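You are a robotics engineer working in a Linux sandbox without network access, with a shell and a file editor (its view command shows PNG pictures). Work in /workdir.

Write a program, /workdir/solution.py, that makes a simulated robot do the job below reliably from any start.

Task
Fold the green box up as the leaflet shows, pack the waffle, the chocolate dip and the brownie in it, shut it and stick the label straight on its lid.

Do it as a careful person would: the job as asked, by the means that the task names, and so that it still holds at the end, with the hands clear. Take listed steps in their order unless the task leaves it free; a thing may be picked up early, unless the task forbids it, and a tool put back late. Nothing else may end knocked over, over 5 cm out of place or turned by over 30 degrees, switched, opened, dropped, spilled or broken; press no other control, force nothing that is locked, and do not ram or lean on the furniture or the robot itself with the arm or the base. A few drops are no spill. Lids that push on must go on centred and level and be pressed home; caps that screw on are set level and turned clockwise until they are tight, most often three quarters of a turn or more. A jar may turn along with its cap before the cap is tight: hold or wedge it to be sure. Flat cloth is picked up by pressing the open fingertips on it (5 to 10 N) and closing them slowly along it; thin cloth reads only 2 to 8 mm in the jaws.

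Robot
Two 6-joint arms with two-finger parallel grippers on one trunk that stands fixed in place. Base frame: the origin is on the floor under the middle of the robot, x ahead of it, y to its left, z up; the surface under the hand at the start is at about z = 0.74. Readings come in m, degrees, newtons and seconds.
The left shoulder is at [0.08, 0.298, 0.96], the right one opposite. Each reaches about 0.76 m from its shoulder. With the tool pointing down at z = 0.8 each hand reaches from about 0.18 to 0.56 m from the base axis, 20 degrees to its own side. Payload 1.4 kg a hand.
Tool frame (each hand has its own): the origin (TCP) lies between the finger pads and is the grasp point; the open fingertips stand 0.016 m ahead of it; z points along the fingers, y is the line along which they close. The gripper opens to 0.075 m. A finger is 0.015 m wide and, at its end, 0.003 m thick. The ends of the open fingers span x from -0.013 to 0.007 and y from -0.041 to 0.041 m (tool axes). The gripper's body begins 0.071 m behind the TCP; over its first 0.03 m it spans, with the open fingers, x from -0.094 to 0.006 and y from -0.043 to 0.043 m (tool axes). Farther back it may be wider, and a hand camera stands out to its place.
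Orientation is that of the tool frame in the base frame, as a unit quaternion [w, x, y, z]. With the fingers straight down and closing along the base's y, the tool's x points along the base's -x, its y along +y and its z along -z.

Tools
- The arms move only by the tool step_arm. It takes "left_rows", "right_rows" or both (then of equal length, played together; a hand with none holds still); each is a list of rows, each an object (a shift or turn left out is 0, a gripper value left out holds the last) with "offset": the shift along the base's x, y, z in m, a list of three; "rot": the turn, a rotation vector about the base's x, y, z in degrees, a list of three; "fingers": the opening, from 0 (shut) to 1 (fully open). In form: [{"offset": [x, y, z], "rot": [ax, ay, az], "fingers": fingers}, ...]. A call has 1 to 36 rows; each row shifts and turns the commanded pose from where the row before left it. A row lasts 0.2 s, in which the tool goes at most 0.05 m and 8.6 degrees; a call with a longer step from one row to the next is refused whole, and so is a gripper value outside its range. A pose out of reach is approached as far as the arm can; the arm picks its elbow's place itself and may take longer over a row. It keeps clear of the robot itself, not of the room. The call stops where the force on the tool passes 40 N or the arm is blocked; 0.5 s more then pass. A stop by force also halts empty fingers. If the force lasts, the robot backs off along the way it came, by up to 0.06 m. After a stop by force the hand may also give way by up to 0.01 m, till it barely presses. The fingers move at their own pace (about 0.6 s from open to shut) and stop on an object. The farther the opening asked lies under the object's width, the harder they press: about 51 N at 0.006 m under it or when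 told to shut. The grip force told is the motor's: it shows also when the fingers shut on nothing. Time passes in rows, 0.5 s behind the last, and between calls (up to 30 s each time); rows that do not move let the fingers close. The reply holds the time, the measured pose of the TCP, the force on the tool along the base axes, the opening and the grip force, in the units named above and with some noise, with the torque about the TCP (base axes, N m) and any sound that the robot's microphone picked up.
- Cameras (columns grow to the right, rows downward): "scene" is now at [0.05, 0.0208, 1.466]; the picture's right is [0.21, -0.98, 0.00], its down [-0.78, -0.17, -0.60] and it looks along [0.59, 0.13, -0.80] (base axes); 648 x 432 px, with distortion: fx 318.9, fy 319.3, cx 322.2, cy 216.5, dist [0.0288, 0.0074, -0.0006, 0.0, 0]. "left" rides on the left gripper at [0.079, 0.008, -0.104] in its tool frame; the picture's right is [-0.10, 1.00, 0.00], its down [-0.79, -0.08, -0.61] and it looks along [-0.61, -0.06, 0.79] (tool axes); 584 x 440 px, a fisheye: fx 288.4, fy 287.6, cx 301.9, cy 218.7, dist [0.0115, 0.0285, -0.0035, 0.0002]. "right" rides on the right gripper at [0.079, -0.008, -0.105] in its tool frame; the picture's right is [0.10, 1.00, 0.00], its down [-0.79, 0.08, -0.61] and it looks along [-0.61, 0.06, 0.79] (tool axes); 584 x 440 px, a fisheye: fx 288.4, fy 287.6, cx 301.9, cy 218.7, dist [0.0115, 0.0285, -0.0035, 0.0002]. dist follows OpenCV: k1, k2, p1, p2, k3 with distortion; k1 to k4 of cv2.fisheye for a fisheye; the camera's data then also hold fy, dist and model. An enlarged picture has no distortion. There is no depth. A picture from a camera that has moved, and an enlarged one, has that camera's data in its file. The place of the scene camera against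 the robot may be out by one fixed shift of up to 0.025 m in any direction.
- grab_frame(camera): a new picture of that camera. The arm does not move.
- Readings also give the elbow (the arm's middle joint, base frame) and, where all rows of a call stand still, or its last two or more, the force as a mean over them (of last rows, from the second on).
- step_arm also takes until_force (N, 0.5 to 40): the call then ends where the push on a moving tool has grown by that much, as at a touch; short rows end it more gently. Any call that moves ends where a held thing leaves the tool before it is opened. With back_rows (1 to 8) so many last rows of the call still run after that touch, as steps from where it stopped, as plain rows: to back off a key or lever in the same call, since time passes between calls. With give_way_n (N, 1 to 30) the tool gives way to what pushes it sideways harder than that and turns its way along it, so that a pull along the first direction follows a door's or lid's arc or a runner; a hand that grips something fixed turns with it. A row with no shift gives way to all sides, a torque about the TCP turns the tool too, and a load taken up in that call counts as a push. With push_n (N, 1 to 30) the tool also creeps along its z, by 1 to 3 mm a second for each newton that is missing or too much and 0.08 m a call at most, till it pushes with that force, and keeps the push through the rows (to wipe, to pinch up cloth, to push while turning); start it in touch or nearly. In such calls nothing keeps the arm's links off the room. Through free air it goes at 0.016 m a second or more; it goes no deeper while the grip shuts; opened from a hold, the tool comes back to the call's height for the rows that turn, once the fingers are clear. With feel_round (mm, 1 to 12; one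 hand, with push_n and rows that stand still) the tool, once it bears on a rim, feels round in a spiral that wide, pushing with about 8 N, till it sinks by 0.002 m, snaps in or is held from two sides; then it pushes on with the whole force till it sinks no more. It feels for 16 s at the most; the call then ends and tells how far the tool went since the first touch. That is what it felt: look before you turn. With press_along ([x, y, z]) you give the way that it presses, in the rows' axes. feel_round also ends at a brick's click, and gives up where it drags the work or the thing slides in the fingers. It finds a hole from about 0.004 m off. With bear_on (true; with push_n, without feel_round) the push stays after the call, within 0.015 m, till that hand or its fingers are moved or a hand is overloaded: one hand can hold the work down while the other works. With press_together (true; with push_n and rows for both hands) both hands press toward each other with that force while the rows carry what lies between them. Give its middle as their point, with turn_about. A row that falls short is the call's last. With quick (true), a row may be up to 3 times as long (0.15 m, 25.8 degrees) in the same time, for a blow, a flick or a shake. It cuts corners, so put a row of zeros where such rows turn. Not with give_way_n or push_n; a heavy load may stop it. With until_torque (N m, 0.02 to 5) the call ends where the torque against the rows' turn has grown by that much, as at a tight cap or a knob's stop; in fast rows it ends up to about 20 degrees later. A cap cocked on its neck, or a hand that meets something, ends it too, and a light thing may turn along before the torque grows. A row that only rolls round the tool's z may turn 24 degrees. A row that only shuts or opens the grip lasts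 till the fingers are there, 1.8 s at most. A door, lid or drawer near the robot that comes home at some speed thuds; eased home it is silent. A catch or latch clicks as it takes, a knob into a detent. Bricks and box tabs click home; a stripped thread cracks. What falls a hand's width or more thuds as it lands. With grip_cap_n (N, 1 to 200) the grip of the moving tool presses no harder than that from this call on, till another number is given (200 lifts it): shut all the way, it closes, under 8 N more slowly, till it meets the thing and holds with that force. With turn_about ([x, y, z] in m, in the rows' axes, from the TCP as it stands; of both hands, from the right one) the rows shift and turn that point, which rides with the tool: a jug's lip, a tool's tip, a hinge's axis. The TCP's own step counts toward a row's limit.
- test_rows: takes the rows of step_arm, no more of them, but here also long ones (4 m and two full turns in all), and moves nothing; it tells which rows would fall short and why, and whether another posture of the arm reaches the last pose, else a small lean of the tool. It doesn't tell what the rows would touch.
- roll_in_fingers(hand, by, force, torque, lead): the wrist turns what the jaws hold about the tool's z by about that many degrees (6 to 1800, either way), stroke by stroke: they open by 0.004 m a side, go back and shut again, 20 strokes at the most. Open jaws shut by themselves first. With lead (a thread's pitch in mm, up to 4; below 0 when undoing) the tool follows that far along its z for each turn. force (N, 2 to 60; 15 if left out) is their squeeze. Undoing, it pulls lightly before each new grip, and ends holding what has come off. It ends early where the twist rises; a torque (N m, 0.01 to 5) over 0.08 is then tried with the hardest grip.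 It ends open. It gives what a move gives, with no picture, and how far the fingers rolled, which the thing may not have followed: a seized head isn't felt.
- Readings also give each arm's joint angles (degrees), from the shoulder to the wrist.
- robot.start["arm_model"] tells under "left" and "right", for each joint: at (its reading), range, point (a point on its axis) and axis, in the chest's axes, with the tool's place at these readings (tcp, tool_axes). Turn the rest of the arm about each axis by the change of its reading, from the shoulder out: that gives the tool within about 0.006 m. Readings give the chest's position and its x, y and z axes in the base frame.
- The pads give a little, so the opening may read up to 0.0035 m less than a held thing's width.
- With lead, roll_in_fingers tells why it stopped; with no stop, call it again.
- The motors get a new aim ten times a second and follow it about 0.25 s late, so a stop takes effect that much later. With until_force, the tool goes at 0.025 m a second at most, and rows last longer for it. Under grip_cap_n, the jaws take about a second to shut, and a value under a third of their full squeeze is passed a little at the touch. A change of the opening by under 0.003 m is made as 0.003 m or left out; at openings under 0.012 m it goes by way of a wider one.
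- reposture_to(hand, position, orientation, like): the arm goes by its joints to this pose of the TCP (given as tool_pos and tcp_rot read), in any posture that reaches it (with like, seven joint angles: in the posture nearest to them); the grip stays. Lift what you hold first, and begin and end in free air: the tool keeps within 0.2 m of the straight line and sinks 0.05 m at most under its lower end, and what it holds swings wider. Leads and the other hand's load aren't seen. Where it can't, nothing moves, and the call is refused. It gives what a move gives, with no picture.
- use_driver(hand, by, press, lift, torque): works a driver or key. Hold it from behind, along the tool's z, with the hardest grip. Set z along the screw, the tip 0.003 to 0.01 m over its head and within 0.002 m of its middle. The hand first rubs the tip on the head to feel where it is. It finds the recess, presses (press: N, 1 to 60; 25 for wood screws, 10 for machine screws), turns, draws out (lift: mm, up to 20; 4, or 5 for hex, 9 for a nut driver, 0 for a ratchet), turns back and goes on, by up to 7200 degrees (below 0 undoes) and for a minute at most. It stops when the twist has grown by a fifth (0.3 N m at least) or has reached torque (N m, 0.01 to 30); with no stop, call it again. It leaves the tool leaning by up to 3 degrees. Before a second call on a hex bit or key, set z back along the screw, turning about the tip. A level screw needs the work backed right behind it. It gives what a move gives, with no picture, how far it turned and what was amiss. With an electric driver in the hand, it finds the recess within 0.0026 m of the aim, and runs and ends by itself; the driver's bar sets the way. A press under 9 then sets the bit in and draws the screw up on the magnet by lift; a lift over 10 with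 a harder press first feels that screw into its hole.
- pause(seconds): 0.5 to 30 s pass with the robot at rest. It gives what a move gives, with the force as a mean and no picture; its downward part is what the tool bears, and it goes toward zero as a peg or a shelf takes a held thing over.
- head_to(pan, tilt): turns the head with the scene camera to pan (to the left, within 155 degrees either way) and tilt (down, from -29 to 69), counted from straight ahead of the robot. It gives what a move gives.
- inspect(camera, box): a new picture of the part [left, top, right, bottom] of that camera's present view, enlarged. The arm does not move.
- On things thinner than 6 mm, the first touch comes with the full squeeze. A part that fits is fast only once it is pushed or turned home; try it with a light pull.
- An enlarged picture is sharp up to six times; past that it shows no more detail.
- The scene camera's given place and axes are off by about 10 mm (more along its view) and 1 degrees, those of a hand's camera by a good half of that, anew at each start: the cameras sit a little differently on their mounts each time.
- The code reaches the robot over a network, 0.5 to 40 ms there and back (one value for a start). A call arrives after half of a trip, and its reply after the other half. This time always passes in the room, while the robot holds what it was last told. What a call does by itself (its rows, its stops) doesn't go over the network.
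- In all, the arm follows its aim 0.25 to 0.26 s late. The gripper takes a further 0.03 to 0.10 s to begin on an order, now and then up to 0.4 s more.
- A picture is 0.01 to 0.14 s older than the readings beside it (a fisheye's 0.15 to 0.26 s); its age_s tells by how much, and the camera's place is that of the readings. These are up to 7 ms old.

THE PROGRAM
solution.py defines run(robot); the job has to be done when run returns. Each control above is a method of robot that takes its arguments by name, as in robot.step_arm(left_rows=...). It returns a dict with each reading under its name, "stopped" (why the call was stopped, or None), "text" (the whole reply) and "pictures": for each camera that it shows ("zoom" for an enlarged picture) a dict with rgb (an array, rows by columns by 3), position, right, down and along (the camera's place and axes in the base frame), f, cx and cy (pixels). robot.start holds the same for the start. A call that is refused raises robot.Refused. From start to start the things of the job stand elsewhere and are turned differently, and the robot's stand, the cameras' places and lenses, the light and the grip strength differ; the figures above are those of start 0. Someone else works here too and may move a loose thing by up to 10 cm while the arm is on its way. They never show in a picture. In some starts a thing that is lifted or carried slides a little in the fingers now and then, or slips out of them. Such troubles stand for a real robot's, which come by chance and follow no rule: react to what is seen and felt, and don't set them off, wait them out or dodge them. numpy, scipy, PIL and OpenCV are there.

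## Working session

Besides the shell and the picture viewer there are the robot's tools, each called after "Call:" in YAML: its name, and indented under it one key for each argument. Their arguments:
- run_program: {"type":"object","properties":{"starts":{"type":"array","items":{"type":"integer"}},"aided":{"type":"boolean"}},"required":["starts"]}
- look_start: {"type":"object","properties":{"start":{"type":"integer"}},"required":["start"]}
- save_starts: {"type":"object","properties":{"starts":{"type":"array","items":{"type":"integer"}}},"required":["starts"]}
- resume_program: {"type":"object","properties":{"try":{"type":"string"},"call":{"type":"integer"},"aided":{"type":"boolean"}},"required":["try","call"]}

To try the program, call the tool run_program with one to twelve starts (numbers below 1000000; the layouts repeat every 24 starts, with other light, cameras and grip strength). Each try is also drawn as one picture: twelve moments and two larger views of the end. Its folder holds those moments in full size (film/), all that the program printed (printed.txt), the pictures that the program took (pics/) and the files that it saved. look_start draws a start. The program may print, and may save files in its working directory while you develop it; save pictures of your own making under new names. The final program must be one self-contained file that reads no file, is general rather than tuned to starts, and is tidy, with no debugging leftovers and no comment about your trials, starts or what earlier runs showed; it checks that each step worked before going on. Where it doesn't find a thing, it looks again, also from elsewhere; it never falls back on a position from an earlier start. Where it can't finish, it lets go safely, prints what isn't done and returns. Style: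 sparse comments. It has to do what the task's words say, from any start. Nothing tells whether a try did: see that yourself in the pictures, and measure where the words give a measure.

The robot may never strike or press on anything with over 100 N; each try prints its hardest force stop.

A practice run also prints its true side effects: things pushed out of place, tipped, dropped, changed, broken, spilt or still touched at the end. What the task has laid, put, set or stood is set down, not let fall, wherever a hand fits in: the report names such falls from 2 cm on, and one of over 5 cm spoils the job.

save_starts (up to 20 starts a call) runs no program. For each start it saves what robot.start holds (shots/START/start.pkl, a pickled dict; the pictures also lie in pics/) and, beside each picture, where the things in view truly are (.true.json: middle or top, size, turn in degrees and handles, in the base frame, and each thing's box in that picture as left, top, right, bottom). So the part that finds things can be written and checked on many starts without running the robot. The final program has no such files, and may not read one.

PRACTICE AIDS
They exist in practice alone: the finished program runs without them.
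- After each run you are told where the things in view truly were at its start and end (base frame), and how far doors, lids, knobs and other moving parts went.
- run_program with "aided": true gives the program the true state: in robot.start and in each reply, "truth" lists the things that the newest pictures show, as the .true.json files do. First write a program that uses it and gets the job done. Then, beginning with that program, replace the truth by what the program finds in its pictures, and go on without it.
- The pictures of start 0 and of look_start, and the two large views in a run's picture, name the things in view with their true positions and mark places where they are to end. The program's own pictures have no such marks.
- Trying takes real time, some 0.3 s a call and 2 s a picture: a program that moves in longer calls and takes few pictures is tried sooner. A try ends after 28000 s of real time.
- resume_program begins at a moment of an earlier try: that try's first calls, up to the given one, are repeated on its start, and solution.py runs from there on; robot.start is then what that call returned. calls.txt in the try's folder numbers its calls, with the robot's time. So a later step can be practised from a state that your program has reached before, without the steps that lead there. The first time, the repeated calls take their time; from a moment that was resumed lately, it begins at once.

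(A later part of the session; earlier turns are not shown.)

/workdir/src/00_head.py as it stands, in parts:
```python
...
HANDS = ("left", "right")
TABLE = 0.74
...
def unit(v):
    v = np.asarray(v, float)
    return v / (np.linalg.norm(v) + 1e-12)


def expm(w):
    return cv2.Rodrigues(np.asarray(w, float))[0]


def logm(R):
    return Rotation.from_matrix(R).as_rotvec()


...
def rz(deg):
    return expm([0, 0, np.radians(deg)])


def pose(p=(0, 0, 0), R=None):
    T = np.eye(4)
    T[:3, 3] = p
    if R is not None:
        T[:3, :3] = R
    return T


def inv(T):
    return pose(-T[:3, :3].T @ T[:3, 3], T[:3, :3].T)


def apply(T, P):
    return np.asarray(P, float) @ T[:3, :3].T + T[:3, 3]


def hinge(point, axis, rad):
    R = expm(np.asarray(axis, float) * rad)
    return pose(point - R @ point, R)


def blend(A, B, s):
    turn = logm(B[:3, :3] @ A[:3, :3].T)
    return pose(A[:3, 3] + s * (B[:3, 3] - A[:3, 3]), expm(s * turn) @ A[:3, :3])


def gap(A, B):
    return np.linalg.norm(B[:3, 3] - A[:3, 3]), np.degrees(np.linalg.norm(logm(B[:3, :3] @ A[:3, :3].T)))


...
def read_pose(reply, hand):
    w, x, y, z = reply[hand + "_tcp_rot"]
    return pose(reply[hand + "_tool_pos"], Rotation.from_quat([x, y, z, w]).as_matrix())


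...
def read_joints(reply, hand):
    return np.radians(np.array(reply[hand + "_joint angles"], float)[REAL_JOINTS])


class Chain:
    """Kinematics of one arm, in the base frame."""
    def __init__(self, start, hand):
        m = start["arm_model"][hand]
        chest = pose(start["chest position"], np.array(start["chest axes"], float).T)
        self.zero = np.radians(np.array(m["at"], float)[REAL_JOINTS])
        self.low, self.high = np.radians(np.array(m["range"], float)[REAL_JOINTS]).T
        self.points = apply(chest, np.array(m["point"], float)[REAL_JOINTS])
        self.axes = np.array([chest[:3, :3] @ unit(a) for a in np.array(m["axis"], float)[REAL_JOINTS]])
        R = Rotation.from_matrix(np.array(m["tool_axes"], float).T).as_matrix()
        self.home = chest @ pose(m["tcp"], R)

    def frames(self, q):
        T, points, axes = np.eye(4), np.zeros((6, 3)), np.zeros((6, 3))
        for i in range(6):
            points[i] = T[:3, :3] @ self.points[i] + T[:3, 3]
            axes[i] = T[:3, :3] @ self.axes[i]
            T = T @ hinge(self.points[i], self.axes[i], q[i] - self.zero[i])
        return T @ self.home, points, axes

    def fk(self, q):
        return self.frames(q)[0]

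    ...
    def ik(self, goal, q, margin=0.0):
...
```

```bash
cd /workdir; cat > src/10_model.py <<'EOF'
# ---------------------------------------------------------------- the box
# Box frame: origin in the middle of its floor, x to its right, y toward the lid, z up.

def mirrored(points, sx=1, sy=1):
    return [(sx * x, sy * y) for x, y in points][::sx * sy]


def box_panels():
    """name: (parent, point on the crease, axis of folding, outline), in mm on the flat blank."""
    ear = [(100, 65), (152.5, 65), (156.3, 68.8), (156.3, 110.7), (131, 125), (100, 127)]
    wing = [(92.2, 132.7), (101.5, 133.7), (110.5, 137.5), (120.3, 144.3), (131.5, 155.5), (143, 171),
            (150.3, 182.5), (150.3, 221.5), (92.2, 242.5)]
    corner = [(87, 249.1), (87, 289), (85, 297.5), (79.5, 305.5), (73.5, 309.2), (65, 311)]
    notch = [(-11, -129.3), (-9.5, -123.6), (-5.5, -119.6), (0, -118.1), (5.5, -119.6), (9.5, -123.6), (11, -129.3)]

    def rect(x0, x1, y0, y1):
        return [(x0, y0), (x1, y0), (x1, y1), (x0, y1)]

    panels = {
        "floor": (None, (0, 0), (1, 0), rect(-103.3, 103.3, -61.6, 61.6)),
        "front": ("floor", (0, -61.6), (-1, 0), [(-100, -129.3)] + notch + [(100, -129.3), (100, -61.6), (-100, -61.6)]),
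        "back": ("floor", (0, 61.6), (1, 0), rect(-100, 100, 61.6, 129.7)),
        "lid": ("back", (0, 129.7), (1, 0), rect(-92.2, 92.2, 129.7, 249.1)),
        "tuck": ("lid", (0, 249.1), (1, 0), corner + mirrored(corner, -1)),
    }
    for s, side in ((-1, "L"), (1, "R")):
        axis = (0, -s)
        panels["fear" + side] = ("front", (100 * s, 0), axis, mirrored(ear, s, -1))
        panels["bear" + side] = ("back", (100 * s, 0), axis, mirrored(ear, s))
        panels["wing" + side] = ("lid", (92.2 * s, 0), axis, mirrored(wing, s))
        panels["outer" + side] = ("floor", (103.3 * s, 0), axis, mirrored(rect(103.3, 171.3, -62.7, 62.7), s))
        panels["top" + side] = ("outer" + side, (171.3 * s, 0), axis, mirrored(rect(171.3, 178.1, -58.2, 58.2), s))
        panels["inner" + side] = ("top" + side, (178.1 * s, 0), axis,
                                  mirrored([(178.1, -58.2), (242.5, -55.5), (242.5, 55.5), (178.1, 58.2)], s))
    return {name: (parent, np.array([*point, 0]) / 1000, np.array([*axis, 0.0]),
                   np.array([(x, y, 0) for x, y in outline]) / 1000)
            for name, (parent, point, axis, outline) in panels.items()}


PANELS = box_panels()
CREASES = [name for name in PANELS if name != "floor"]
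CARD = 0.0016


def panel_poses(T, angles):
    poses = {}
    for name, (parent, point, axis, _) in PANELS.items():
        poses[name] = T if parent is None else poses[parent] @ hinge(point, axis, np.radians(angles.get(name, 0.0)))
    return poses


def inside(outline, P):
    x, y = P[:, 0, None], P[:, 1, None]
    a, b = outline, np.roll(outline, -1, 0)
    dy = np.where(b[:, 1] == a[:, 1], 1e-12, b[:, 1] - a[:, 1])
    crossing = ((a[:, 1] > y) != (b[:, 1] > y)) & (x < a[:, 0] + (y - a[:, 1]) * (b[:, 0] - a[:, 0]) / dy)
    return crossing.sum(1) % 2 == 1


def edge_samples(step=0.005):
    """Points along every panel's outline: place, direction, panel, and whether it is a cut edge."""
    points, tangents, owners = [], [], []
    for k, (_, _, _, outline) in enumerate(PANELS.values()):
        for a, b in zip(outline, np.roll(outline, -1, 0)):
            n = int(round(np.linalg.norm(b - a) / step))
            for i in range(n):
                points.append(a + (b - a) * (i + 0.5) / n)
                tangents.append(unit(b - a))
                owners.append(k)
    points, tangents = np.array(points), np.array(tangents)
    outward = np.cross(tangents, [0, 0, 1.0])
    cut = ~np.any([inside(p[3], points + 0.001 * outward) for p in PANELS.values()], 0)
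    open_edge = ~np.any([inside(p[3], points + 0.006 * outward) for p in PANELS.values()], 0)
    return points, tangents, outward, np.array(owners), cut, open_edge


EDGE_POINT, EDGE_ALONG, EDGE_OUT, EDGE_OWNER, EDGE_CUT, EDGE_OPEN = edge_samples()


# ---------------------------------------------------------------- cameras

class View:
    """A picture with its camera; T maps camera axes (right, down, along) to the base frame."""

    def __init__(self, picture):
        self.rgb = np.asarray(picture["rgb"])
        R = np.array([picture["right"], picture["down"], picture["along"]], float).T
        self.T = pose(picture["position"], Rotation.from_matrix(R).as_matrix())
        self.f = np.array([picture["f"], picture.get("fy", picture["f"])], float)
        self.c = np.array([picture["cx"], picture["cy"]], float)
        self.model = picture.get("model")
        self.dist = np.array(picture.get("dist", np.zeros(5)), float)
        self.size = np.array(self.rgb.shape[1::-1])
        self.smooth = cv2.GaussianBlur(self.rgb.astype(np.float32), (0, 0), 0.7)
        r, g, b = np.moveaxis(self.smooth, -1, 0)
        self.light = (r + g + b) / 3
        self.green = g - (r + b) / 2
        self.greenness = np.minimum(g - r, 1.6 * (g - b)) / (g + 12)

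    def project(self, P, T=None):
        T = self.T if T is None else T
        d = (np.asarray(P, float) - T[:3, 3]) @ T[:3, :3]
        k = self.dist
        if self.model == "fisheye":
            r = np.hypot(d[..., 0], d[..., 1]) + 1e-12
            t = np.minimum(np.arctan2(r, d[..., 2]), 1.7)
            m = d[..., :2] * (t * (1 + t**2 * (k[0] + t**2 * (k[1] + t**2 * (k[2] + t**2 * k[3])))) / r)[..., None]
        else:
            m = d[..., :2] / np.maximum(d[..., 2:], 1e-3)
            if self.model:
                x, y = m[..., 0], m[..., 1]
                r2 = np.minimum(x * x + y * y, 3.0)
                s = 1 + r2 * (k[0] + r2 * (k[1] + r2 * k[4]))
                m = np.stack([x * s + 2 * k[2] * x * y + k[3] * (r2 + 2 * x * x),
                              y * s + k[2] * (r2 + 2 * y * y) + 2 * k[3] * x * y], -1)
        return m * self.f + self.c

    def rays(self, pixels):
        m = ((np.asarray(pixels, float) - self.c) / self.f).reshape(-1, 1, 2)
        if self.model == "fisheye":
            m = cv2.fisheye.undistortPoints(m, np.eye(3), self.dist[:4])
        elif self.model:
            m = cv2.undistortPoints(m, np.eye(3), self.dist)
        d = np.c_[m.reshape(-1, 2), np.ones(len(m))] @ self.T[:3, :3].T
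        return d / np.linalg.norm(d, axis=1, keepdims=True)

    def on_plane(self, pixels, z):
        d = self.rays(pixels)
        return self.T[:3, 3] + d * ((z - self.T[2, 3]) / np.minimum(d[:, 2], -1e-3))[:, None]

    def within(self, pixels, border=3):
        ok = np.all((pixels > border) & (pixels < self.size - 1 - border), -1)
        if self.model == "fisheye":
            ok &= np.linalg.norm((pixels - self.c) / self.f, axis=-1) < 1.02
        return ok

    def sample(self, layer, pixels):
        return map_coordinates(layer, [pixels[..., 1], pixels[..., 0]], order=1, mode="nearest")


def nudge(T, x):
    return pose(T[:3, 3] + x[:3], expm(x[3:6]) @ T[:3, :3])
EOF
cat > tmp/cal1.py <<'EOF'
import sys,pickle,glob
for f in sorted(glob.glob('/workdir/src/[01]*.py')): exec(open(f).read())
def truth_box(truth):
    T={t['name']:t for t in truth}; b=T['green box']; a=b['yaw']
    key={'left inner wall':(-178.1,0,-211.7,0),'right inner wall':(178.1,0,211.7,0),'left outer wall':(-103.3,0,-137.4,0),'right outer wall':(103.3,0,137.4,0),'left wall top':(-171.3,0,-174.8,0),'right wall top':(171.3,0,174.8,0),'front wall':(0,-61.6,0,-95.4),'back wall':(0,61.6,0,95.6),'left front ear':(-100,-96.2,-127.5,-94.2),'right front ear':(100,-96.2,127.5,-94.2),'left back ear':(-100,96.2,-127.5,94.2),'right back ear':(100,96.2,127.5,94.2)}
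    A=[[0,0]];Bp=[b['centre'][:2]]
    for k,v in key.items():
        if 'green box '+k in T: t=T['green box '+k]; A+=[v[:2],v[2:]]; Bp+=[t['pivot'][:2],t['centre'][:2]]
    A=np.array(A)/1000;Bp=np.array(Bp)
    s=least_squares(lambda x:(A@rz(x[2])[:2,:2].T+x[:2]-Bp).ravel(),[*b['centre'][:2],a]).x
    return pose([s[0],s[1],0.7412],rz(s[2]))
def match(v,P,Tn,O,T,rng):
    p=v.project(P,T); t=v.project(P+Tn*1e-3,T)-p; t/=np.linalg.norm(t,axis=1,keepdims=True)+1e-9
    n=np.c_[-t[:,1],t[:,0]]; n*=np.sign(np.sum(n*(v.project(P+O*1e-3,T)-p),1))[:,None]
    s=np.arange(-rng-3,rng+3.01,0.5); q=p[:,None]+n[:,None]*s[None,:,None]
    g=v.sample(v.green,q); gn=v.sample(v.greenness,q); L=v.sample(v.light,q)
    d=g[:,4:-8]-g[:,8:-4]
    ok=(gn[:,:-12]>0.15)&(gn[:,12:]<0.12)&(L[:,12:]>0.75*L[:,:-12])
    d=d*ok; i=np.argmax(d,1); r=np.arange(len(P)); good=(d[r,i]>5)&v.within(p,6)&(i>0)&(i<d.shape[1]-1)
    i=np.clip(i,1,d.shape[1]-2); dd=g[:,4:-8]-g[:,8:-4]; a,b,c=dd[r,i-1],dd[r,i],dd[r,i+1]
    off=s[6:-6][i]+0.5*np.clip(0.5*(a-c)/np.minimum(a-2*b+c,-1e-6),-1,1)
    return good,p+n*off[:,None],n
def fitcam(v,B):
    m=EDGE_OPEN; P=apply(B,EDGE_POINT[m]); Tn=EDGE_ALONG[m]@B[:3,:3].T; O=EDGE_OUT[m]@B[:3,:3].T; T=v.T
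    for rng in (30,20,10,5,3,2):
        good,q,n=match(v,P,Tn,O,T,rng)
        f=lambda x:np.sum((v.project(P[good],nudge(T,x))-q[good])*n[good],1)
        s=least_squares(f,np.zeros(6),loss='cauchy',f_scale=max(0.5,rng/5),x_scale=[1,1,1,4,4,4]); T=nudge(T,s.x)
    return T,good.sum(),np.median(np.abs(s.fun))
if __name__=='__main__':
  for run in sys.argv[1:]:
    D=pickle.load(open(run+'/calib.pkl','rb')); S=D['S']; B=truth_box(S['truth'])
    v=View(D['scene'][0]); T,n,e=fitcam(v,B); print('scene',n,round(e,2),np.round((T[:3,3]-v.T[:3,3])*1000,1),np.round(np.degrees(logm(T[:3,:3]@v.T[:3,:3].T)),2))
    for d in D['data']:
        h=d['h']; v=View(d['pic']); T,n,e=fitcam(v,B); Tr=read_pose(d['r'],h); M=inv(Tr)@v.T; Tt=T@inv(M); q=read_joints(d['r'],h)
        d['cam']=T; d['M']=M; d['n']=n; d['e']=e
        if len(sys.argv)==2 and h=='right':print(h[0],n,'%.2f'%e,np.round((Tt[:3,3]-Tr[:3,3])*1000,1),np.round(np.degrees(Tr[:3,:3].T@logm(Tt[:3,:3]@Tr[:3,:3].T)),1),'lag',np.round(np.degrees(q-d['qcmd'])*np.sign(d['qcmd']-d['qprev']),1),'fk %.1f'%(1000*gap(Chain(S,h).fk(q),Tr)[0]))
    pickle.dump(D,open(run+'/calib2.pkl','wb'))
EOF
python3 tmp/cal1.py runs/005_start0; python3 tmp/cal1.py runs/005_start5 runs/005_start5
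```

```text
scene 364 0.14 [ 13.2   4.5 -25.1] [ 0.9  -1.12  0.86]
scene 306 0.1 [  7.4   2.  -14.2] [-0.36 -0.31 -0.19]Traceback (most recent call last):
  File "/workdir/tmp/cal1.py", line 35, in <module>
    h=d['h']; v=View(d['pic']); T,n,e=fitcam(v,B); Tr=read_pose(d['r'],h); M=inv(Tr)@v.T; Tt=T@inv(M); q=read_joints(d['r'],h)
                                                      ~~~~~~~~~^^^^^^^^^^
  File "<string>", line 73, in read_pose
KeyError: 'left_tcp_rot'
Traceback (most recent call last):
  File "/workdir/tmp/cal1.py", line 35, in <module>
    h=d['h']; v=View(d['pic']); T,n,e=fitcam(v,B); Tr=read_pose(d['r'],h); M=inv(Tr)@v.T; Tt=T@inv(M); q=read_joints(d['r'],h)
                                                      ~~~~~~~~~^^^^^^^^^^
  File "<string>", line 73, in read_pose
KeyError: 'left_tcp_rot'
```

```bash
cd /workdir; python3 - <<'EOF'
s=open('tmp/cal1.py').read()
s=s.replace("Tr=read_pose(d['r'],h); M=inv(Tr)@v.T; Tt=T@inv(M); q=read_joints(d['r'],h)","M=inv(read_pose(S,h))@View(S['pictures'][h]).T; Tr=v.T@inv(M); Tt=T@inv(M); q=Chain(S,h).ik(Tr,d['qcmd'])[0]; d['q']=q")
s=s.replace(",'fk %.1f'%(1000*gap(Chain(S,h).fk(q),Tr)[0])","")
open('tmp/cal1.py','w').write(s)
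EOF
python3 tmp/cal1.py runs/005_start0; python3 tmp/cal1.py runs/005_start5 runs/005_start5
```

```text
scene 364 0.14 [ 13.2   4.5 -25.1] [ 0.9  -1.12  0.86]
r 258 0.18 [ -4.1 -11.1   2. ] [0.8 0.3 0.8] lag [ 0.2 -1.   0.6 -0.2 -1.  -0.5]
r 261 0.16 [-4.  -4.4  4.3] [0.2 0.8 0.9] lag [-0.1 -1.2 -1.3 -0.7 -0.4 -0.6]
r 201 0.15 [-0.  -7.   5.1] [-0.9  0.9  1.2] lag [-0.2 -1.   0.9  0.2 -0.6 -0.7]
r 278 0.14 [-4.7 -7.8  3.9] [-0.5  1.3  0.6] lag [ 0.1 -1.1 -1.1 -0.9 -0.6 -0.6]
r 271 0.15 [-4.9 -4.7  3.8] [-0.9  1.1  0.5] lag [-0.2 -1.  -1.  -0.6 -0.8 -0.6]
r 266 0.15 [ 0.7 -7.1  5. ] [-0.8  1.1  1.3] lag [-0.2 -1.2 -0.8 -0.4 -0.7 -0.5]
r 210 0.19 [ 0.1 -5.2  6.9] [-1.   0.5  1.1] lag [ 0.2 -0.6  0.7 -0.3 -0.5 -0.5]
r 255 0.20 [ -3.1 -12.9   0.5] [0.5 0.9 0.9] lag [ 0.2 -1.2 -0.7 -1.1 -0.5 -0.8]
r 284 0.18 [-6.  -7.   1.2] [-0.3  1.5  0.7] lag [-0.2 -1.6 -1.1 -0.8 -0.6 -0.5]
r 208 0.14 [-3.9 -8.7  4.6] [0.4 0.7 1. ] lag [-0.1 -1.3 -0.3 -0.3 -1.1 -0.6]
r 268 0.16 [-2.9 -8.7  3.4] [-1.3  1.   0.8] lag [-0.6 -0.9 -0.8  0.7 -0.6 -0.3]
r 147 0.16 [ 1.5 -3.4  6.4] [-0.5  0.6  0.5] lag [ 0.2 -1.3 -1.2 -0.6 -0.6 -0.7]
r 242 0.13 [-6.7 -6.1  1.1] [-1.1  1.3  0.1] lag [-0.2 -1.4 -0.7 -0.5 -0.8 -0.5]
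r 172 0.17 [-1.6 -6.7  5.6] [-0.1  1.3  0.6] lag [ 0.1  1.  -0.2  0.2 -1.  -0.6]
r 217 0.22 [-4.7 -7.2  4.5] [0.6 0.6 0.7] lag [-0.1 -1.1 -0.6 -1.1 -0.8 -1.1]
r 205 0.18 [ 0.3 -6.4  6.7] [-1.2  0.3  1.6] lag [-0.4  1.6  0.9  0.6 -0.4 -0.5]
r 229 0.17 [-2.3 -5.9  5.4] [0.5 0.7 0.8] lag [-0.2  0.3  0.1 -0.3  0.5 -0.8]
r 236 0.16 [-3.6 -5.2  5.3] [0.5 0.4 0.7] lag [-0.3 -0.8 -0.4 -0.5 -0.9 -0.6]
r 246 0.20 [ -1.1 -11.8   2. ] [0.4 0.9 1.3] lag [-0.  -1.3 -1.2 -1.1 -0.8 -0.9]
r 247 0.18 [-0.3 -9.1  4.4] [-1.2  1.1  1.2] lag [-0.1 -1.5 -0.4  0.1 -0.3 -1. ]
r 247 0.16 [-6.  -9.1  1.6] [0.7 0.8 0.5] lag [-0.1 -1.  -0.3 -0.8  0.8 -0.6]
r 152 0.26 [-0.4 -2.6  3.2] [-0.3  0.5  1.2] lag [-0.  -1.6 -1.8 -0.9 -0.6 -0.6]
scene 306 0.1 [  7.4   2.  -14.2] [-0.36 -0.31 -0.19]
scene 306 0.1 [  7.4   2.  -14.2] [-0.36 -0.31 -0.19]
```

```bash
cd /workdir; cat > tmp/cal2.py <<'EOF'
import sys,pickle,glob
for f in sorted(glob.glob('/workdir/src/[01]*.py')): exec(open(f).read())
np.set_printoptions(linewidth=200,suppress=True)
def grav(c,q):
    T,P,A=c.frames(q)
    m=[(2,(P[1]+P[2])/2,1.5),(3,P[2]*0.5+P[3]*0.5,1.0),(4,(P[3]+P[4])/2,0.45),(5,(P[4]+P[5])/2,0.4),(6,apply(T,[-0.04,0,-0.09]),0.75)]
    return np.array([sum(A[i]@np.cross(x-P[i],[0,0,-9.81*w]) for k,x,w in m if k>i) for i in range(6)])
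for run in sys.argv[1:]:
  D=pickle.load(open(run+'/calib2.pkl','rb')); S=D['S']
  for h in HANDS:
    c=Chain(S,h); dat=[d for d in D['data'] if d['h']==h and d['n']>120 and d['e']<0.3]
    for d in dat: d['g']=grav(c,d['q'])
    def res(x,use):
        r=[]
        for d in dat:
            q=d['q']+x[:6]+use[0]*x[12:18]*d['g']+use[1]*x[18:24]*np.sign(d['qcmd']-d['qprev'])+use[2]*x[24:30]*np.tanh(d['g']/0.1)
            T=pose(use[3]*x[30:33])@c.fk(q)@nudge(d['M'],x[6:12])
            r.append(np.r_[(T[:3,3]-d['cam'][:3,3])*1000,logm(T[:3,:3]@d['cam'][:3,:3].T)*150])
        return np.r_[np.ravel(r),x[:6]*30,x[6:9]*100,x[9:12]*50,x[12:]*30]
    for use in [(0,0,0,0),(1,0,0,0),(1,1,0,0),(1,1,1,0),(1,1,1,1)]:
        s=least_squares(res,np.zeros(33),args=(use,),loss='soft_l1'); r=s.fun[:6*len(dat)].reshape(-1,6); x=s.x
        print(h[0],len(dat),use,'rms',np.round(np.sqrt((r**2).mean(0)),1),end=' ')
        if use in[(1,1,1,0)]: print('\n   off',np.round(np.degrees(x[:6]),2),'mount',np.round(x[6:9]*1000,1),np.round(np.degrees(x[9:12]),2),'\n   comp',np.round(np.degrees(x[12:18]),2),'dir',np.round(np.degrees(x[18:24]),2),'play',np.round(np.degrees(x[24:30]),2))
        else: print()
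EOF
python3 tmp/cal2.py runs/005_start0 runs/005_start5
```

```text
l 22 (0, 0, 0, 0) rms [1.8 1.8 1.5 0.6 0.6 0.8] 
l 22 (1, 0, 0, 0) rms [1.4 1.7 0.9 0.5 0.7 0.8] 
l 22 (1, 1, 0, 0) rms [1.1 1.2 0.9 0.4 0.8 0.9] 
l 22 (1, 1, 1, 0) rms [1.1 1.2 0.8 0.4 0.7 0.9] 
   off [ 0.32  0.84 -1.92  2.08  1.34 -0.47] mount [ 4.3  4.7 -9.1] [-0.23 -0.21  0.05] 
   comp [-0.   -0.09  0.5   0.2  -0.95  0.13] dir [-0.21 -0.01  0.12  0.06 -0.11 -0.05] play [ 0.    0.84 -1.92 -0.01  0.33  1.63]
l 22 (1, 1, 1, 1) rms [0.8 0.6 0.8 0.5 0.4 0.5] 
r 22 (0, 0, 0, 0) rms [1.1 1.  1.1 0.7 0.6 1. ] 
r 22 (1, 0, 0, 0) rms [0.9 0.9 1.1 0.5 0.6 1. ] 
r 22 (1, 1, 0, 0) rms [0.9 0.9 1.1 0.4 0.6 0.5] 
r 22 (1, 1, 1, 0) rms [0.9 0.9 0.9 0.5 0.5 0.5] 
   off [-0.46  0.32 -0.69 -0.33 -0.25  0.24] mount [  2.4  -0.8 -11.1] [-0.2   0.25  0.11] 
   comp [-0.    0.01  0.32  0.11 -0.56  0.12] dir [-0.08 -0.07 -0.02 -0.04 -0.11 -0.19] play [-0.    0.32 -0.69  0.42  0.18  1.52]
r 22 (1, 1, 1, 1) rms [0.7 0.8 0.8 0.5 0.4 0.5] 
l 22 (0, 0, 0, 0) rms [1.9 2.  1.7 0.5 0.5 0.6] 
l 22 (1, 0, 0, 0) rms [1.6 1.9 1.1 0.4 0.8 0.7] 
l 22 (1, 1, 0, 0) rms [1.2 1.3 1.1 0.4 0.8 0.6] 
l 22 (1, 1, 1, 0) rms [1.1 1.3 1.  0.4 0.7 0.7] 
   off [ 0.43  0.8  -1.68  0.95  2.07 -0.1 ] mount [0.6 4.1 1.1] [-0.14  0.34 -0.07] 
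   comp [-0.   -0.09  0.34  0.19 -0.59  0.15] dir [-0.27 -0.11  0.1   0.05 -0.11 -0.1 ] play [-0.    0.8  -1.68  1.52  0.14  2.22]
l 22 (1, 1, 1, 1) rms [0.5 0.5 0.6 0.4 0.3 0.3] 
r 22 (0, 0, 0, 0) rms [1.1 0.9 0.9 0.6 0.6 0.9] 
r 22 (1, 0, 0, 0) rms [1.  0.8 0.8 0.5 0.5 0.8] 
r 22 (1, 1, 0, 0) rms [0.8 0.7 0.7 0.4 0.4 0.5] 
r 22 (1, 1, 1, 0) rms [0.7 0.7 0.6 0.3 0.4 0.5] 
   off [ 0.58  0.44 -0.46 -0.28  1.97 -0.55] mount [ 6.4  3.6 -3.7] [-0.38 -0.26 -0.31] 
   comp [-0.   -0.04  0.17  0.06  0.01  0.11] dir [-0.12 -0.06  0.01 -0.09 -0.17 -0.13] play [-0.    0.44 -0.46  0.31  0.09  1.31]
r 22 (1, 1, 1, 1) rms [0.6 0.6 0.6 0.3 0.4 0.4] 
```

```bash
cd /workdir; cat > tmp/cal3.py <<'EOF'
import sys,pickle,glob
for f in sorted(glob.glob('/workdir/src/[01]*.py')): exec(open(f).read())
np.set_printoptions(linewidth=200,suppress=True)
src=open('tmp/cal2.py').read(); exec(src[src.index('def grav'):src.index('for run in')])
ims=[]
for run in sys.argv[1:]:
  D=pickle.load(open(run+'/calib2.pkl','rb')); S=D['S']
  for h in HANDS:
    c=Chain(S,h); dat=[d for d in D['data'] if d['h']==h and d['n']>120 and d['e']<0.3]
    for d in dat: d['g']=grav(c,d['q'])
    def res(x):
        r=[]
        for d in dat:
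            q=d['q']+x[:6]+x[12:18]*d['g']+x[18:24]*np.sign(d['qcmd']-d['qprev'])+x[24:30]*np.tanh(d['g']/0.1)*np.array([0,0,0,0,1,1])
            T=nudge(pose(c.points[1]),x[30:36])@pose(-c.points[1])@c.fk(q)@nudge(d['M'],x[6:12])
            r.append(np.r_[(T[:3,3]-d['cam'][:3,3])*1000,logm(T[:3,:3]@d['cam'][:3,:3].T)*150])
        return np.r_[np.ravel(r),x[:6]*20,x[6:9]*50,x[9:12]*50,x[12:30]*30,x[30:33]*50,x[33:36]*100]
    s=least_squares(res,np.zeros(36),loss='soft_l1'); r=s.fun[:6*len(dat)].reshape(-1,6); x=s.x
    print(h[0],'rms',np.round(np.sqrt((r**2).mean(0)),1),'off',np.round(np.degrees(x[:6]),2),'mount',np.round(x[6:9]*1000,1),np.round(np.degrees(x[9:12]),2),'base',np.round(x[30:33]*1000,1),np.round(np.degrees(x[33:]),2),'\n   comp',np.round(np.degrees(x[12:18]),2),'dir',np.round(np.degrees(x[18:24]),2),'play',np.round(np.degrees(x[28:30]),2))
    M=nudge(dat[0]['M'],x[6:12]); alld=[d for d in D['data'] if d['h']==h]
    row=[]
    for sel in (1,0):
        im=np.median([d['pic']['rgb'] for k,d in enumerate(alld) if bool(k%4)==sel],0).astype(np.uint8)
        v=View(alld[0]['pic']); big=cv2.resize(im[150:330,150:450,::-1],None,fx=3,fy=3,interpolation=cv2.INTER_CUBIC); big=(255*(big/255.)**0.6).astype('uint8')
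        for sy in (-1,1):
          for P in [(0.007,0.0375*sel*sy,0.016),(0,0.0375*sel*sy,0.016),(0,(0.0375*sel+0.003)*sy,0.016)]:
            for T,col in ((M,(0,0,255)),(dat[0]['M'],(255,0,0))):
                p=(v.project(np.array(P),T)-[150,150]+0.5)*3-0.5; cv2.circle(big,tuple(int(round(a)) for a in p),2,col,-1)
        row.append(big[:260] if sel else big[:260,300:600])
    ims.append(np.hstack(row))
cv2.imwrite('tmp/a.png',np.vstack(ims))
EOF
python3 tmp/cal3.py runs/005_start0 runs/005_start5
```

```text
l rms [0.7 0.6 0.7 0.4 0.4 0.4] off [ 0.43  0.01 -0.11  1.71  0.86 -0.37] mount [  4.8   4.1 -11.9] [-0.24 -0.2   0.03] base [ 7.6 -0.9 -4. ] [ 0.27 -0.77 -0.02] 
   comp [ 0.    0.01  0.09  0.52  0.18 -0.  ] dir [-0.11 -0.04  0.03  0.01 -0.13 -0.25] play [ 0.15 -0.03]
r rms [0.7 0.7 0.6 0.4 0.4 0.3] off [-0.1   0.06 -0.39  0.88 -0.86  0.66] mount [  2.2  -1.3 -10.8] [-0.4   0.23  0.11] base [ 1.9 -2.4 -5.5] [-0.3  -0.96 -0.  ] 
   comp [0.   0.07 0.01 0.66 0.13 0.07] dir [-0.12 -0.04  0.03 -0.05 -0.14 -0.18] play [0.1 0.7]
l rms [0.6 0.5 0.5 0.3 0.3 0.3] off [ 0.59 -0.8   0.04  2.3   1.77  0.06] mount [ 1.3  3.4 -2.5] [-0.15  0.32 -0.03] base [ 9.4 -2.3 -5.5] [ 0.09 -0.58 -0.02] 
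   comp [-0.    0.04  0.06  0.37 -0.12 -0.  ] dir [-0.15 -0.13 -0.01 -0.06 -0.15 -0.25] play [0.11 0.01]
r rms [0.7 0.5 0.6 0.3 0.4 0.4] off [ 0.56 -0.22 -0.55  0.67  1.64 -0.67] mount [ 6.7  3.9 -5. ] [-0.42 -0.31 -0.14] base [ 1.6  0.8 -6. ] [-0.17 -0.4   0.02] 
   comp [-0.    0.03  0.06  0.45  0.16  0.07] dir [-0.11 -0.04  0.   -0.11 -0.16 -0.16] play [0.05 0.71]
```

View /workdir/tmp/a.png

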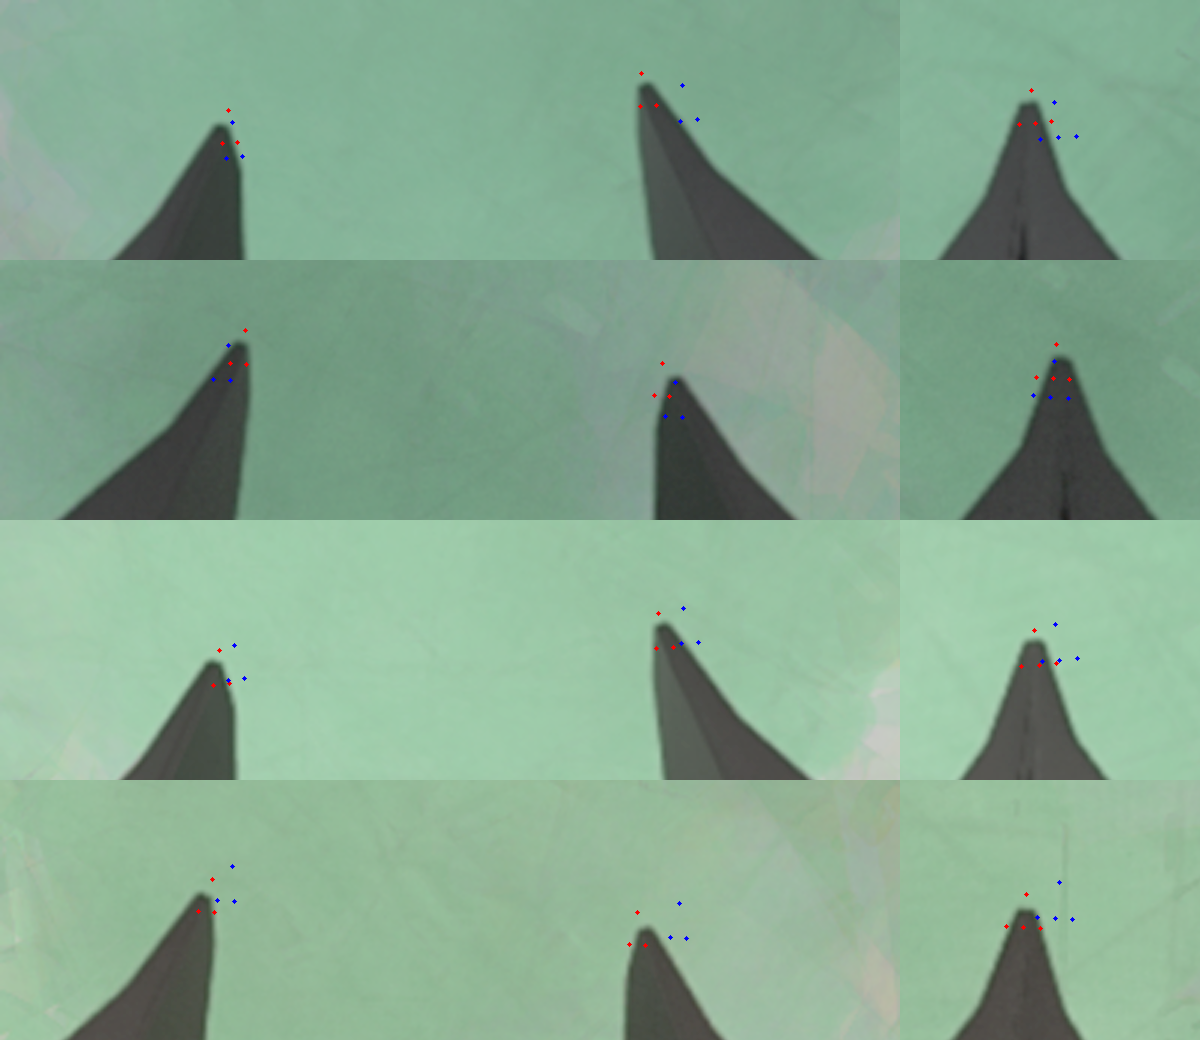

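```bash
cd /workdir; cat > src/20_arm.py <<'EOF'
# ---------------------------------------------------------------- arms

class Trouble(Exception):
    pass


FRICTION = np.radians([0.15, 1.1, 0.85, 0.6, 0.65, 0.55])
PLAY = np.radians([-0.12, -0.06, 0.02, -0.05, -0.14, -0.2])
SAG = np.radians([0.0, 0.04, 0.05, 0.5, 0.1, 0.04])


class Arm:
    """One arm: what it was told, where its motors are, and where the tool then truly is."""

    def __init__(self, start, hand):
        self.hand = hand
        self.side = -1 if hand == "left" else 1
        self.chain = Chain(start, hand)
        self.told = read_pose(start, hand)
        self.q = read_joints(start, hand)
        self.aim = self.q.copy()
        self.way = np.zeros(6)
        self.trim = np.zeros(6)
        self.offsets = np.zeros(6)
        self.base = np.eye(4)
        self.mount = inv(self.told) @ View(start["pictures"][hand]).T
        self.goal = self.true_pose(self.q)
        self.fingers = 1.0
        self.read(start)

    def read(self, reply):
        self.q = self.chain.ik(read_pose(reply, self.hand), read_joints(reply, self.hand))[0]
        self.force = np.array(reply[self.hand + "_wrist_force"], float)
        self.width = reply[self.hand + "_grip_width"]

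    def gravity(self, q):
        T, P, A = self.chain.frames(q)
        links = [((P[1] + P[2]) / 2, 1.5), ((P[2] + P[3]) / 2, 1.0), ((P[3] + P[4]) / 2, 0.45),
                 ((P[4] + P[5]) / 2, 0.4), (apply(T, [-0.04, 0, -0.09]), 0.75)]
        places = np.array([p for p, _ in links])
        weights = 9.81 * np.array([m for _, m in links])
        torque = np.zeros(6)
        for i in range(1, 6):
            lever = weights[i - 1:] @ (places[i - 1:] - P[i])
            torque[i] = A[i, 1] * lever[0] - A[i, 0] * lever[1]
        return torque

    def flex(self, q, way):
        return SAG * self.gravity(q) + PLAY * way

    def true_pose(self, q):
        return self.base @ self.chain.fk(q + self.offsets + self.flex(q, self.way))

    @property
    def T(self):
        return self.true_pose(self.q)

    def solve(self, T, q):
        """Motor angles that put the tool at T, and by how much they miss it."""
        goal = inv(self.base) @ T
        for _ in range(2):
            shift = self.offsets + SAG * self.gravity(q)
            q, miss = self.chain.ik(goal, q + shift, -0.06)
            q = q - shift
        over = np.maximum(self.chain.low + 0.02 - q, q - self.chain.high + 0.02).max()
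        return np.clip(q, self.chain.low, self.chain.high), max(miss, 0.15 * over)

    def command(self):
        return self.chain.fk(np.clip(self.aim + (FRICTION - PLAY) * self.way + self.trim, self.chain.low, self.chain.high))

    def step_to(self, T, lead=True):
        q = self.solve(T, self.aim)[0]
        if lead:
            self.way = np.clip(self.way + (q - self.aim) / np.radians(0.1), -1, 1)
        self.trim *= np.exp(-np.abs(q - self.aim) / np.radians(8))
        self.aim, self.goal = q, T
        return self.command()

    def correct(self):
        """Shift the command so that joints stuck short of their aim get there."""
        error = self.aim - PLAY * self.way - self.q
        off = np.abs(error) > np.radians([0.08, 0.08, 0.08, 0.2, 0.2, 0.4])
        turning = off & (error * self.way < 0.5 * np.abs(error))
        self.trim = np.clip(self.trim + np.where(off, error, 0) * np.where(turning, 0.0, 1.0), -0.03, 0.03)
        self.trim = np.where(turning, 0.5 * self.trim - 0.15 * FRICTION * np.sign(error), self.trim)
        self.way = np.where(off, np.sign(error), self.way)
        return self.command()

    def reaches(self, poses, q=None):
        q = self.aim if q is None else q
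        for T in poses:
            q, miss = self.solve(T, q)
            if miss > 0.001:
                return None
        return q


def line(A, B, step=0.03, turn=6.0):
    d, a = gap(A, B)
    n = int(max(1, np.ceil(d / step), np.ceil(a / turn)))
    return [blend(A, B, (i + 1) / n) for i in range(n)]


def through(A, poses, step=0.03, turn=6.0):
    path = []
    for B in poses:
        path += line(A, B, step, turn)
        A = B
    return path


def shifted(T, d):
    return pose(T[:3, 3] + d, T[:3, :3])


def raised(T, dz):
    return shifted(T, [0, 0, dz])


class Rig:
    """The robot: plays paths of true tool poses on either or both arms."""

    def __init__(self, robot):
        self.robot = robot
        self.left, self.right = self.arms = [Arm(robot.start, hand) for hand in HANDS]
        self.reply = robot.start
        self.heard = ""

    def other(self, arm):
        return self.right if arm is self.left else self.left

    def take(self, reply):
        self.reply = reply
        self.heard += " ".join(row for row in reply["text"].splitlines() if "click" in row or "thud" in row)
        for arm in self.arms:
            arm.read(reply)

    def send(self, commands, **options):
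        """commands: {arm: [(commanded pose, fingers), ...]}, all equally long."""
        rows = {arm: [] for arm in commands}
        for k in range(len(next(iter(commands.values())))):
            gaps = [gap(arm.told, c[k][0]) for arm, c in commands.items()]
            n = int(max(max(1, np.ceil(d / 0.049), np.ceil(a / 8.4)) for d, a in gaps))
            for arm, c in commands.items():
                T, fingers = c[k]
                row = {"offset": ((T[:3, 3] - arm.told[:3, 3]) / n).tolist(),
                       "rot": (np.degrees(logm(T[:3, :3] @ arm.told[:3, :3].T)) / n).tolist()}
                if fingers is not None:
                    row["fingers"] = arm.fingers = float(fingers)
                rows[arm] += [row] * n
                arm.told = T
        for i in range(0, len(next(iter(rows.values()))), 36):
            self.take(self.robot.step_arm(**{arm.hand + "_rows": r[i:i + 36] for arm, r in rows.items()}, **options))
            if self.reply["stopped"]:
                for arm in commands:
                    arm.told, arm.aim, arm.goal = read_pose(self.reply, arm.hand), arm.q.copy(), arm.T
                    arm.way, arm.trim = np.zeros(6), np.zeros(6)
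                return False
        return True

    def play(self, paths, fingers=None, lead=True, **options):
        """paths: {arm: [true poses]}, one pose a row; the shorter one waits at its end."""
        n = max(len(p) for p in paths.values())
        commands = {}
        for arm, path in paths.items():
            f = fingers.get(arm) if isinstance(fingers, dict) else fingers
            steps = [arm.step_to(T, lead) for T in path] or [arm.told]
            steps += [steps[-1]] * (n - len(steps))
            commands[arm] = list(zip(steps, f if np.ndim(f) else [f] * n))
        return self.send(commands, **options)

    def settle(self, arms, tolerance=0.001, tries=4):
        for _ in range(tries):
            late = [arm for arm in arms if gap(arm.T, arm.goal)[0] > tolerance]
            if not late:
                break
            self.send({arm: [(arm.correct(), None)] * 2 for arm in late})

    def go(self, goals, fingers=None, step=0.035, turn=6.5, tolerance=None, **options):
        """goals: {arm: pose or list of poses}, joined by straight lines."""
        paths = {arm: through(arm.goal, g if isinstance(g, list) else [g], step, turn) for arm, g in goals.items()}
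        done = self.play(paths, fingers, **options)
        if done and tolerance:
            self.settle(list(goals), tolerance)
        return done

    def grip(self, arm, fingers, **options):
        return self.send({arm: [(arm.told, fingers)] * 3}, **options)
EOF
cat > src/30_calib.py <<'EOF'
# ---------------------------------------------------------------- finding the blank, calibrating

def find_blank(view):
    """Rough pose of the flat blank, and how well its outline matches."""
    cell = 0.005
    xs, ys = np.arange(-0.2, 1.15, cell), np.arange(-0.85, 0.85, cell)
    grid = np.stack([*np.meshgrid(xs, ys), np.full((len(ys), len(xs)), TABLE)], -1)
    pixels = view.project(grid)
    green = ((view.sample(view.greenness, pixels) > 0.17) & view.within(pixels)).astype(np.float32)
    half, best = 66, (-1, None)
    for yaw in range(0, 360, 4):
        shape = np.zeros((2 * half + 1,) * 2, np.uint8)
        for _, _, _, outline in PANELS.values():
            cv2.fillPoly(shape, [np.round((outline @ rz(yaw).T)[:, :2] / cell + half).astype(np.int32)], 1)
        rim = cv2.dilate(shape, np.ones((9, 9), np.uint8)) - shape
        score = cv2.matchTemplate(green, shape.astype(np.float32) - rim, cv2.TM_CCORR) / shape.sum()
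        row, col = np.unravel_index(score.argmax(), score.shape)
        if score[row, col] > best[0]:
            best = score[row, col], pose([xs[col + half], ys[row + half], TABLE + CARD], rz(yaw))
    return best[1], best[0]


def outline_points(view, T, B, reach):
    """Where the blank's outline shows in the picture, near where it is expected."""
    P = apply(B, EDGE_POINT[EDGE_OPEN])
    p = view.project(P, T)
    along = view.project(P + 1e-3 * EDGE_ALONG[EDGE_OPEN] @ B[:3, :3].T, T) - p
    outward = view.project(P + 1e-3 * EDGE_OUT[EDGE_OPEN] @ B[:3, :3].T, T) - p
    n = np.c_[-along[:, 1], along[:, 0]] / (np.linalg.norm(along, axis=1, keepdims=True) + 1e-9)
    n *= np.sign(np.sum(n * outward, 1))[:, None]
    s = np.arange(-reach - 3, reach + 3.01, 0.5)
    scan = p[:, None] + n[:, None] * s[None, :, None]
    green, hue, light = (view.sample(layer, scan) for layer in (view.green, view.greenness, view.light))
    fall = green[:, 4:-8] - green[:, 8:-4]
    onto_table = (hue[:, :-12] > 0.15) & (hue[:, 12:] < 0.12) & (light[:, 12:] > 0.75 * light[:, :-12])
    i = np.argmax(fall * onto_table, 1)
    k = np.arange(len(P))
    good = (fall[k, i] > 5) & onto_table[k, i] & view.within(p, 6) & (i > 0) & (i < fall.shape[1] - 1)
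    i = np.clip(i, 1, fall.shape[1] - 2)
    a, b, c = fall[k, i - 1], fall[k, i], fall[k, i + 1]
    offset = s[6:-6][i] + 0.5 * np.clip(0.5 * (a - c) / np.minimum(a - 2 * b + c, -1e-6), -1, 1)
    return EDGE_POINT[EDGE_OPEN][good], (p + n * offset[:, None])[good], n[good]


def camera_from_blank(view, B, reaches=(30, 20, 10, 5, 3, 2)):
    """The camera's pose in the blank's frame, or None."""
    T = view.T
    for reach in reaches:
        P, seen, n = outline_points(view, T, B, reach)
        if len(P) < 60:
            return None
        P = apply(B, P)
        fit = least_squares(lambda x: np.r_[np.sum((view.project(P, nudge(T, x)) - seen) * n, 1), x * reach * 4],
                            np.zeros(6), loss="cauchy", f_scale=max(0.5, reach / 5), x_scale=[1, 1, 1, 4, 4, 4])
        T = nudge(T, fit.x)
    return inv(B) @ T if len(P) > 120 and np.median(np.abs(fit.fun)) < 0.35 else None


TIP_SEEN = np.array([[0.0032, -0.0388, 0.016], [0.0032, 0.0388, 0.016]])


def fingertips(views, mount):
    """The two open fingertips' pixels in a hand camera."""
    light = np.median([v.light for v in views], 0)
    tips = []
    for guess in views[0].project(TIP_SEEN, mount):
        x, y = np.round(guess).astype(int)
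        patch = cv2.resize(light[y - 28:y + 29, x - 28:x + 29], None, fx=4, fy=4, interpolation=cv2.INTER_CUBIC)
        dark = (patch < (np.percentile(patch, 3) + np.percentile(patch, 60)) / 2).astype(np.uint8)
        count, labels, stats, _ = cv2.connectedComponentsWithStats(dark)
        if count < 2:
            return None
        rows, cols = np.nonzero(labels == 1 + stats[1:, cv2.CC_STAT_AREA].argmax())
        if rows.min() < 4:
            return None
        tips.append((np.array([cols[rows < rows.min() + 6].mean(), rows.min() - 0.5]) + 0.5) / 4 - 0.5 + [x - 28, y - 28])
    return np.array(tips)


def calibrate(arms, sights, tips, scene_in_blank, scene_given, B):
    """Fit both arms' joint offsets, bases and camera mounts, and the blank's place, to the sights of the blank."""
    flex = {arm: [arm.flex(q, way) for q, way, _, _ in sights[arm]] for arm in arms}

    def unpack(x):
        blank = pose(B[:3, 3] + [x[0], x[1], 0], expm([0, 0, x[2]]) @ B[:3, :3])
        parts = []
        for arm, y in zip(arms, x[3:].reshape(2, 18)):
            shoulder = pose(arm.chain.points[1])
            parts.append((y[:6], nudge(shoulder, y[6:12]) @ inv(shoulder), nudge(arm.mount, y[12:]), y))
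        return blank, parts

    def difference(A, C):
        return np.r_[(A[:3, 3] - C[:3, 3]) * 1000, logm(A[:3, :3] @ C[:3, :3].T) * 180]

    def residuals(x):
        blank, parts = unpack(x)
        r = [difference(blank @ scene_in_blank, scene_given) * [0.05, 0.05, 0.05, 0.2, 0.2, 0.2]]
        for arm, (offsets, base, mount, y) in zip(arms, parts):
            for (q, _, seen, _), bend in zip(sights[arm], flex[arm]):
                r.append(difference(base @ arm.chain.fk(q + offsets + bend) @ mount, blank @ seen))
            if tips[arm] is not None:
                r.append((sights[arm][0][3].project(TIP_SEEN, mount) - tips[arm]).ravel())
            r.append(y * np.repeat([30, 30, 120, 60, 70, 70], 3))
        return np.concatenate(r)

    fit = least_squares(residuals, np.zeros(39), loss="soft_l1", x_scale=0.01)
    blank, parts = unpack(fit.x)
    for arm, (offsets, base, mount, _) in zip(arms, parts):
        arm.offsets, arm.base, arm.mount = offsets, base, mount
        arm.goal = arm.true_pose(arm.aim)
    return blank, fit
EOF
cat > tmp/cal4.py <<'EOF'
import sys,pickle,glob,time
for f in sorted(glob.glob('/workdir/src/[0123]*.py')): exec(open(f).read())
np.set_printoptions(linewidth=200,suppress=True)
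src=open('tmp/cal1.py').read(); exec(src[src.index('def truth_box'):src.index('def match')])
for run in sys.argv[1:]:
  D=pickle.load(open(run+'/calib2.pkl','rb')); S=D['S']; Bt=truth_box(S['truth'])
  t=time.time(); v=View(D['scene'][0]); B,sc=find_blank(v); C=camera_from_blank(v,B); print(sc,gap(B,Bt),time.time()-t)
  B=v.T@inv(C); B=pose([*B[:2,3],TABLE+CARD],rz(np.degrees(np.arctan2(B[1,0],B[0,0])))) if 0 else find_blank(v)[0]
  allS={h:[(d['q'],np.sign(d['qcmd']-d['qprev']),camera_from_blank(View(d['pic']),B),View(d['pic'])) for d in D['data'] if d['h']==h] for h in HANDS}
  print([sum(s[2] is not None for s in allS[h]) for h in HANDS])
  for N,usetips in((22,0),(22,1),(8,1),(5,1)):
    arms=[Arm(S,h) for h in HANDS]
    sights={a:[s for s in allS[a.hand][:N] if s[2] is not None] for a in arms}
    tips={a:fingertips([s[3] for k,s in enumerate(allS[a.hand][:N]) if k%4],a.mount) for a in arms}
    t=time.time(); Bf,fit=calibrate(arms,sights,tips if usetips else {a:None for a in arms},C,v.T,B); print(N,usetips,'blank',np.round((Bf-Bt)[:3,3]*1000,1),round(gap(Bf,Bt)[1],2),'t %.1f'%(time.time()-t))
    for a in arms:
        e=[]
        for q,w,c,_ in allS[a.hand]:
            if c is None: continue
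            a.way=w; e.append((a.true_pose(q)[:3,3]-(Bf@c@inv(a.mount))[:3,3])*1000)
        vv=allS[a.hand][0][3]; vv.T=a.mount; d=vv.rays(tips[a]); P=a.mount[:3,3]+d*((0.016-a.mount[2,3])/d[:,2])[:,None]
        print('  ',a.hand,'rms',np.round(np.sqrt(np.mean(np.square(e),0)),1),'mount',np.round(a.mount[:3,3]*1000,1),'tips',np.round(P[:,:2].ravel()*1000,1))
EOF
python3 tmp/cal4.py runs/005_start0 runs/005_start5
```

```text
0.9758809442353746 (np.float64(0.026323984107068744), np.float64(0.46124426154638254)) 0.18646621704101562
[22, 22]
22 0 blank [-5.5  2.3  0.4] 0.18 t 4.8
   left rms [0.8 0.7 0.6] mount [  83.3   11.6 -116.9] tips [  4.1 -39.7   5.   38.6]
   right rms [0.9 0.8 0.6] mount [  81.7   -8.1 -116.9] tips [  4.4 -38.8   4.4  40.8]
22 1 blank [-5.7  2.5  0.4] 0.17 t 3.3
   left rms [0.8 0.8 0.6] mount [  83.    12.4 -117.4] tips [  3.6 -39.6   4.1  39. ]
   right rms [0.8 0.8 0.6] mount [  81.4   -8.6 -116.8] tips [  3.7 -39.1   4.   40.5]
8 1 blank [-5.6  2.1  0.4] 0.1 t 1.3
   left rms [1.  1.6 0.7] mount [  82.3   12.8 -116. ] tips [  3.3 -39.1   3.7  38.9]
   right rms [0.9 1.1 0.8] mount [  80.8   -8.7 -116.5] tips [  3.4 -39.2   3.6  40.2]
5 1 blank [-4.1  1.2  0.4] 0.03 t 1.1
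   left rms [1.3 1.6 0.8] mount [  81.8   12.8 -116.5] tips [  3.1 -39.1   3.6  39.1]
   right rms [1.2 1.3 0.9] mount [  80.2   -8.6 -115.3] tips [  3.4 -39.    3.7  39.7]
0.9707191780821918 (np.float64(0.009278377994597417), np.float64(0.910339798634953)) 0.1636340618133545
[22, 22]
22 0 blank [-5.7  3.2  0.4] 0.43 t 2.9
   left rms [0.7 0.6 0.5] mount [  80.6   10.9 -107.2] tips [  5.4 -39.    5.3  38.5]
   right rms [0.7 0.6 0.6] mount [  86.    -3.2 -110.6] tips [  3.9 -39.7   4.   39.8]
22 1 blank [-5.9  3.4  0.4] 0.42 t 4.5
   left rms [0.7 0.7 0.6] mount [  80.3   11.3 -108.1] tips [  4.5 -39.2   4.2  38.9]
   right rms [0.7 0.7 0.6] mount [  85.7   -3.2 -110.4] tips [  3.6 -39.6   3.6  39.8]
8 1 blank [-5.8  3.6  0.4] 0.32 t 1.3
   left rms [0.9 1.4 0.6] mount [  79.7   11.3 -108.1] tips [  3.7 -39.2   3.4  38.8]
   right rms [0.9 1.1 0.6] mount [  84.9   -3.6 -109.1] tips [  3.3 -39.5   3.2  39.3]
5 1 blank [-4.1  4.5  0.4] 0.32 t 0.8
   left rms [1.2 1.4 0.6] mount [  79.2   11.4 -108.3] tips [  3.4 -39.2   3.4  39. ]
   right rms [0.9 1.6 0.8] mount [  84.4   -3.4 -109.4] tips [  3.2 -39.4   3.2  39.4]
```

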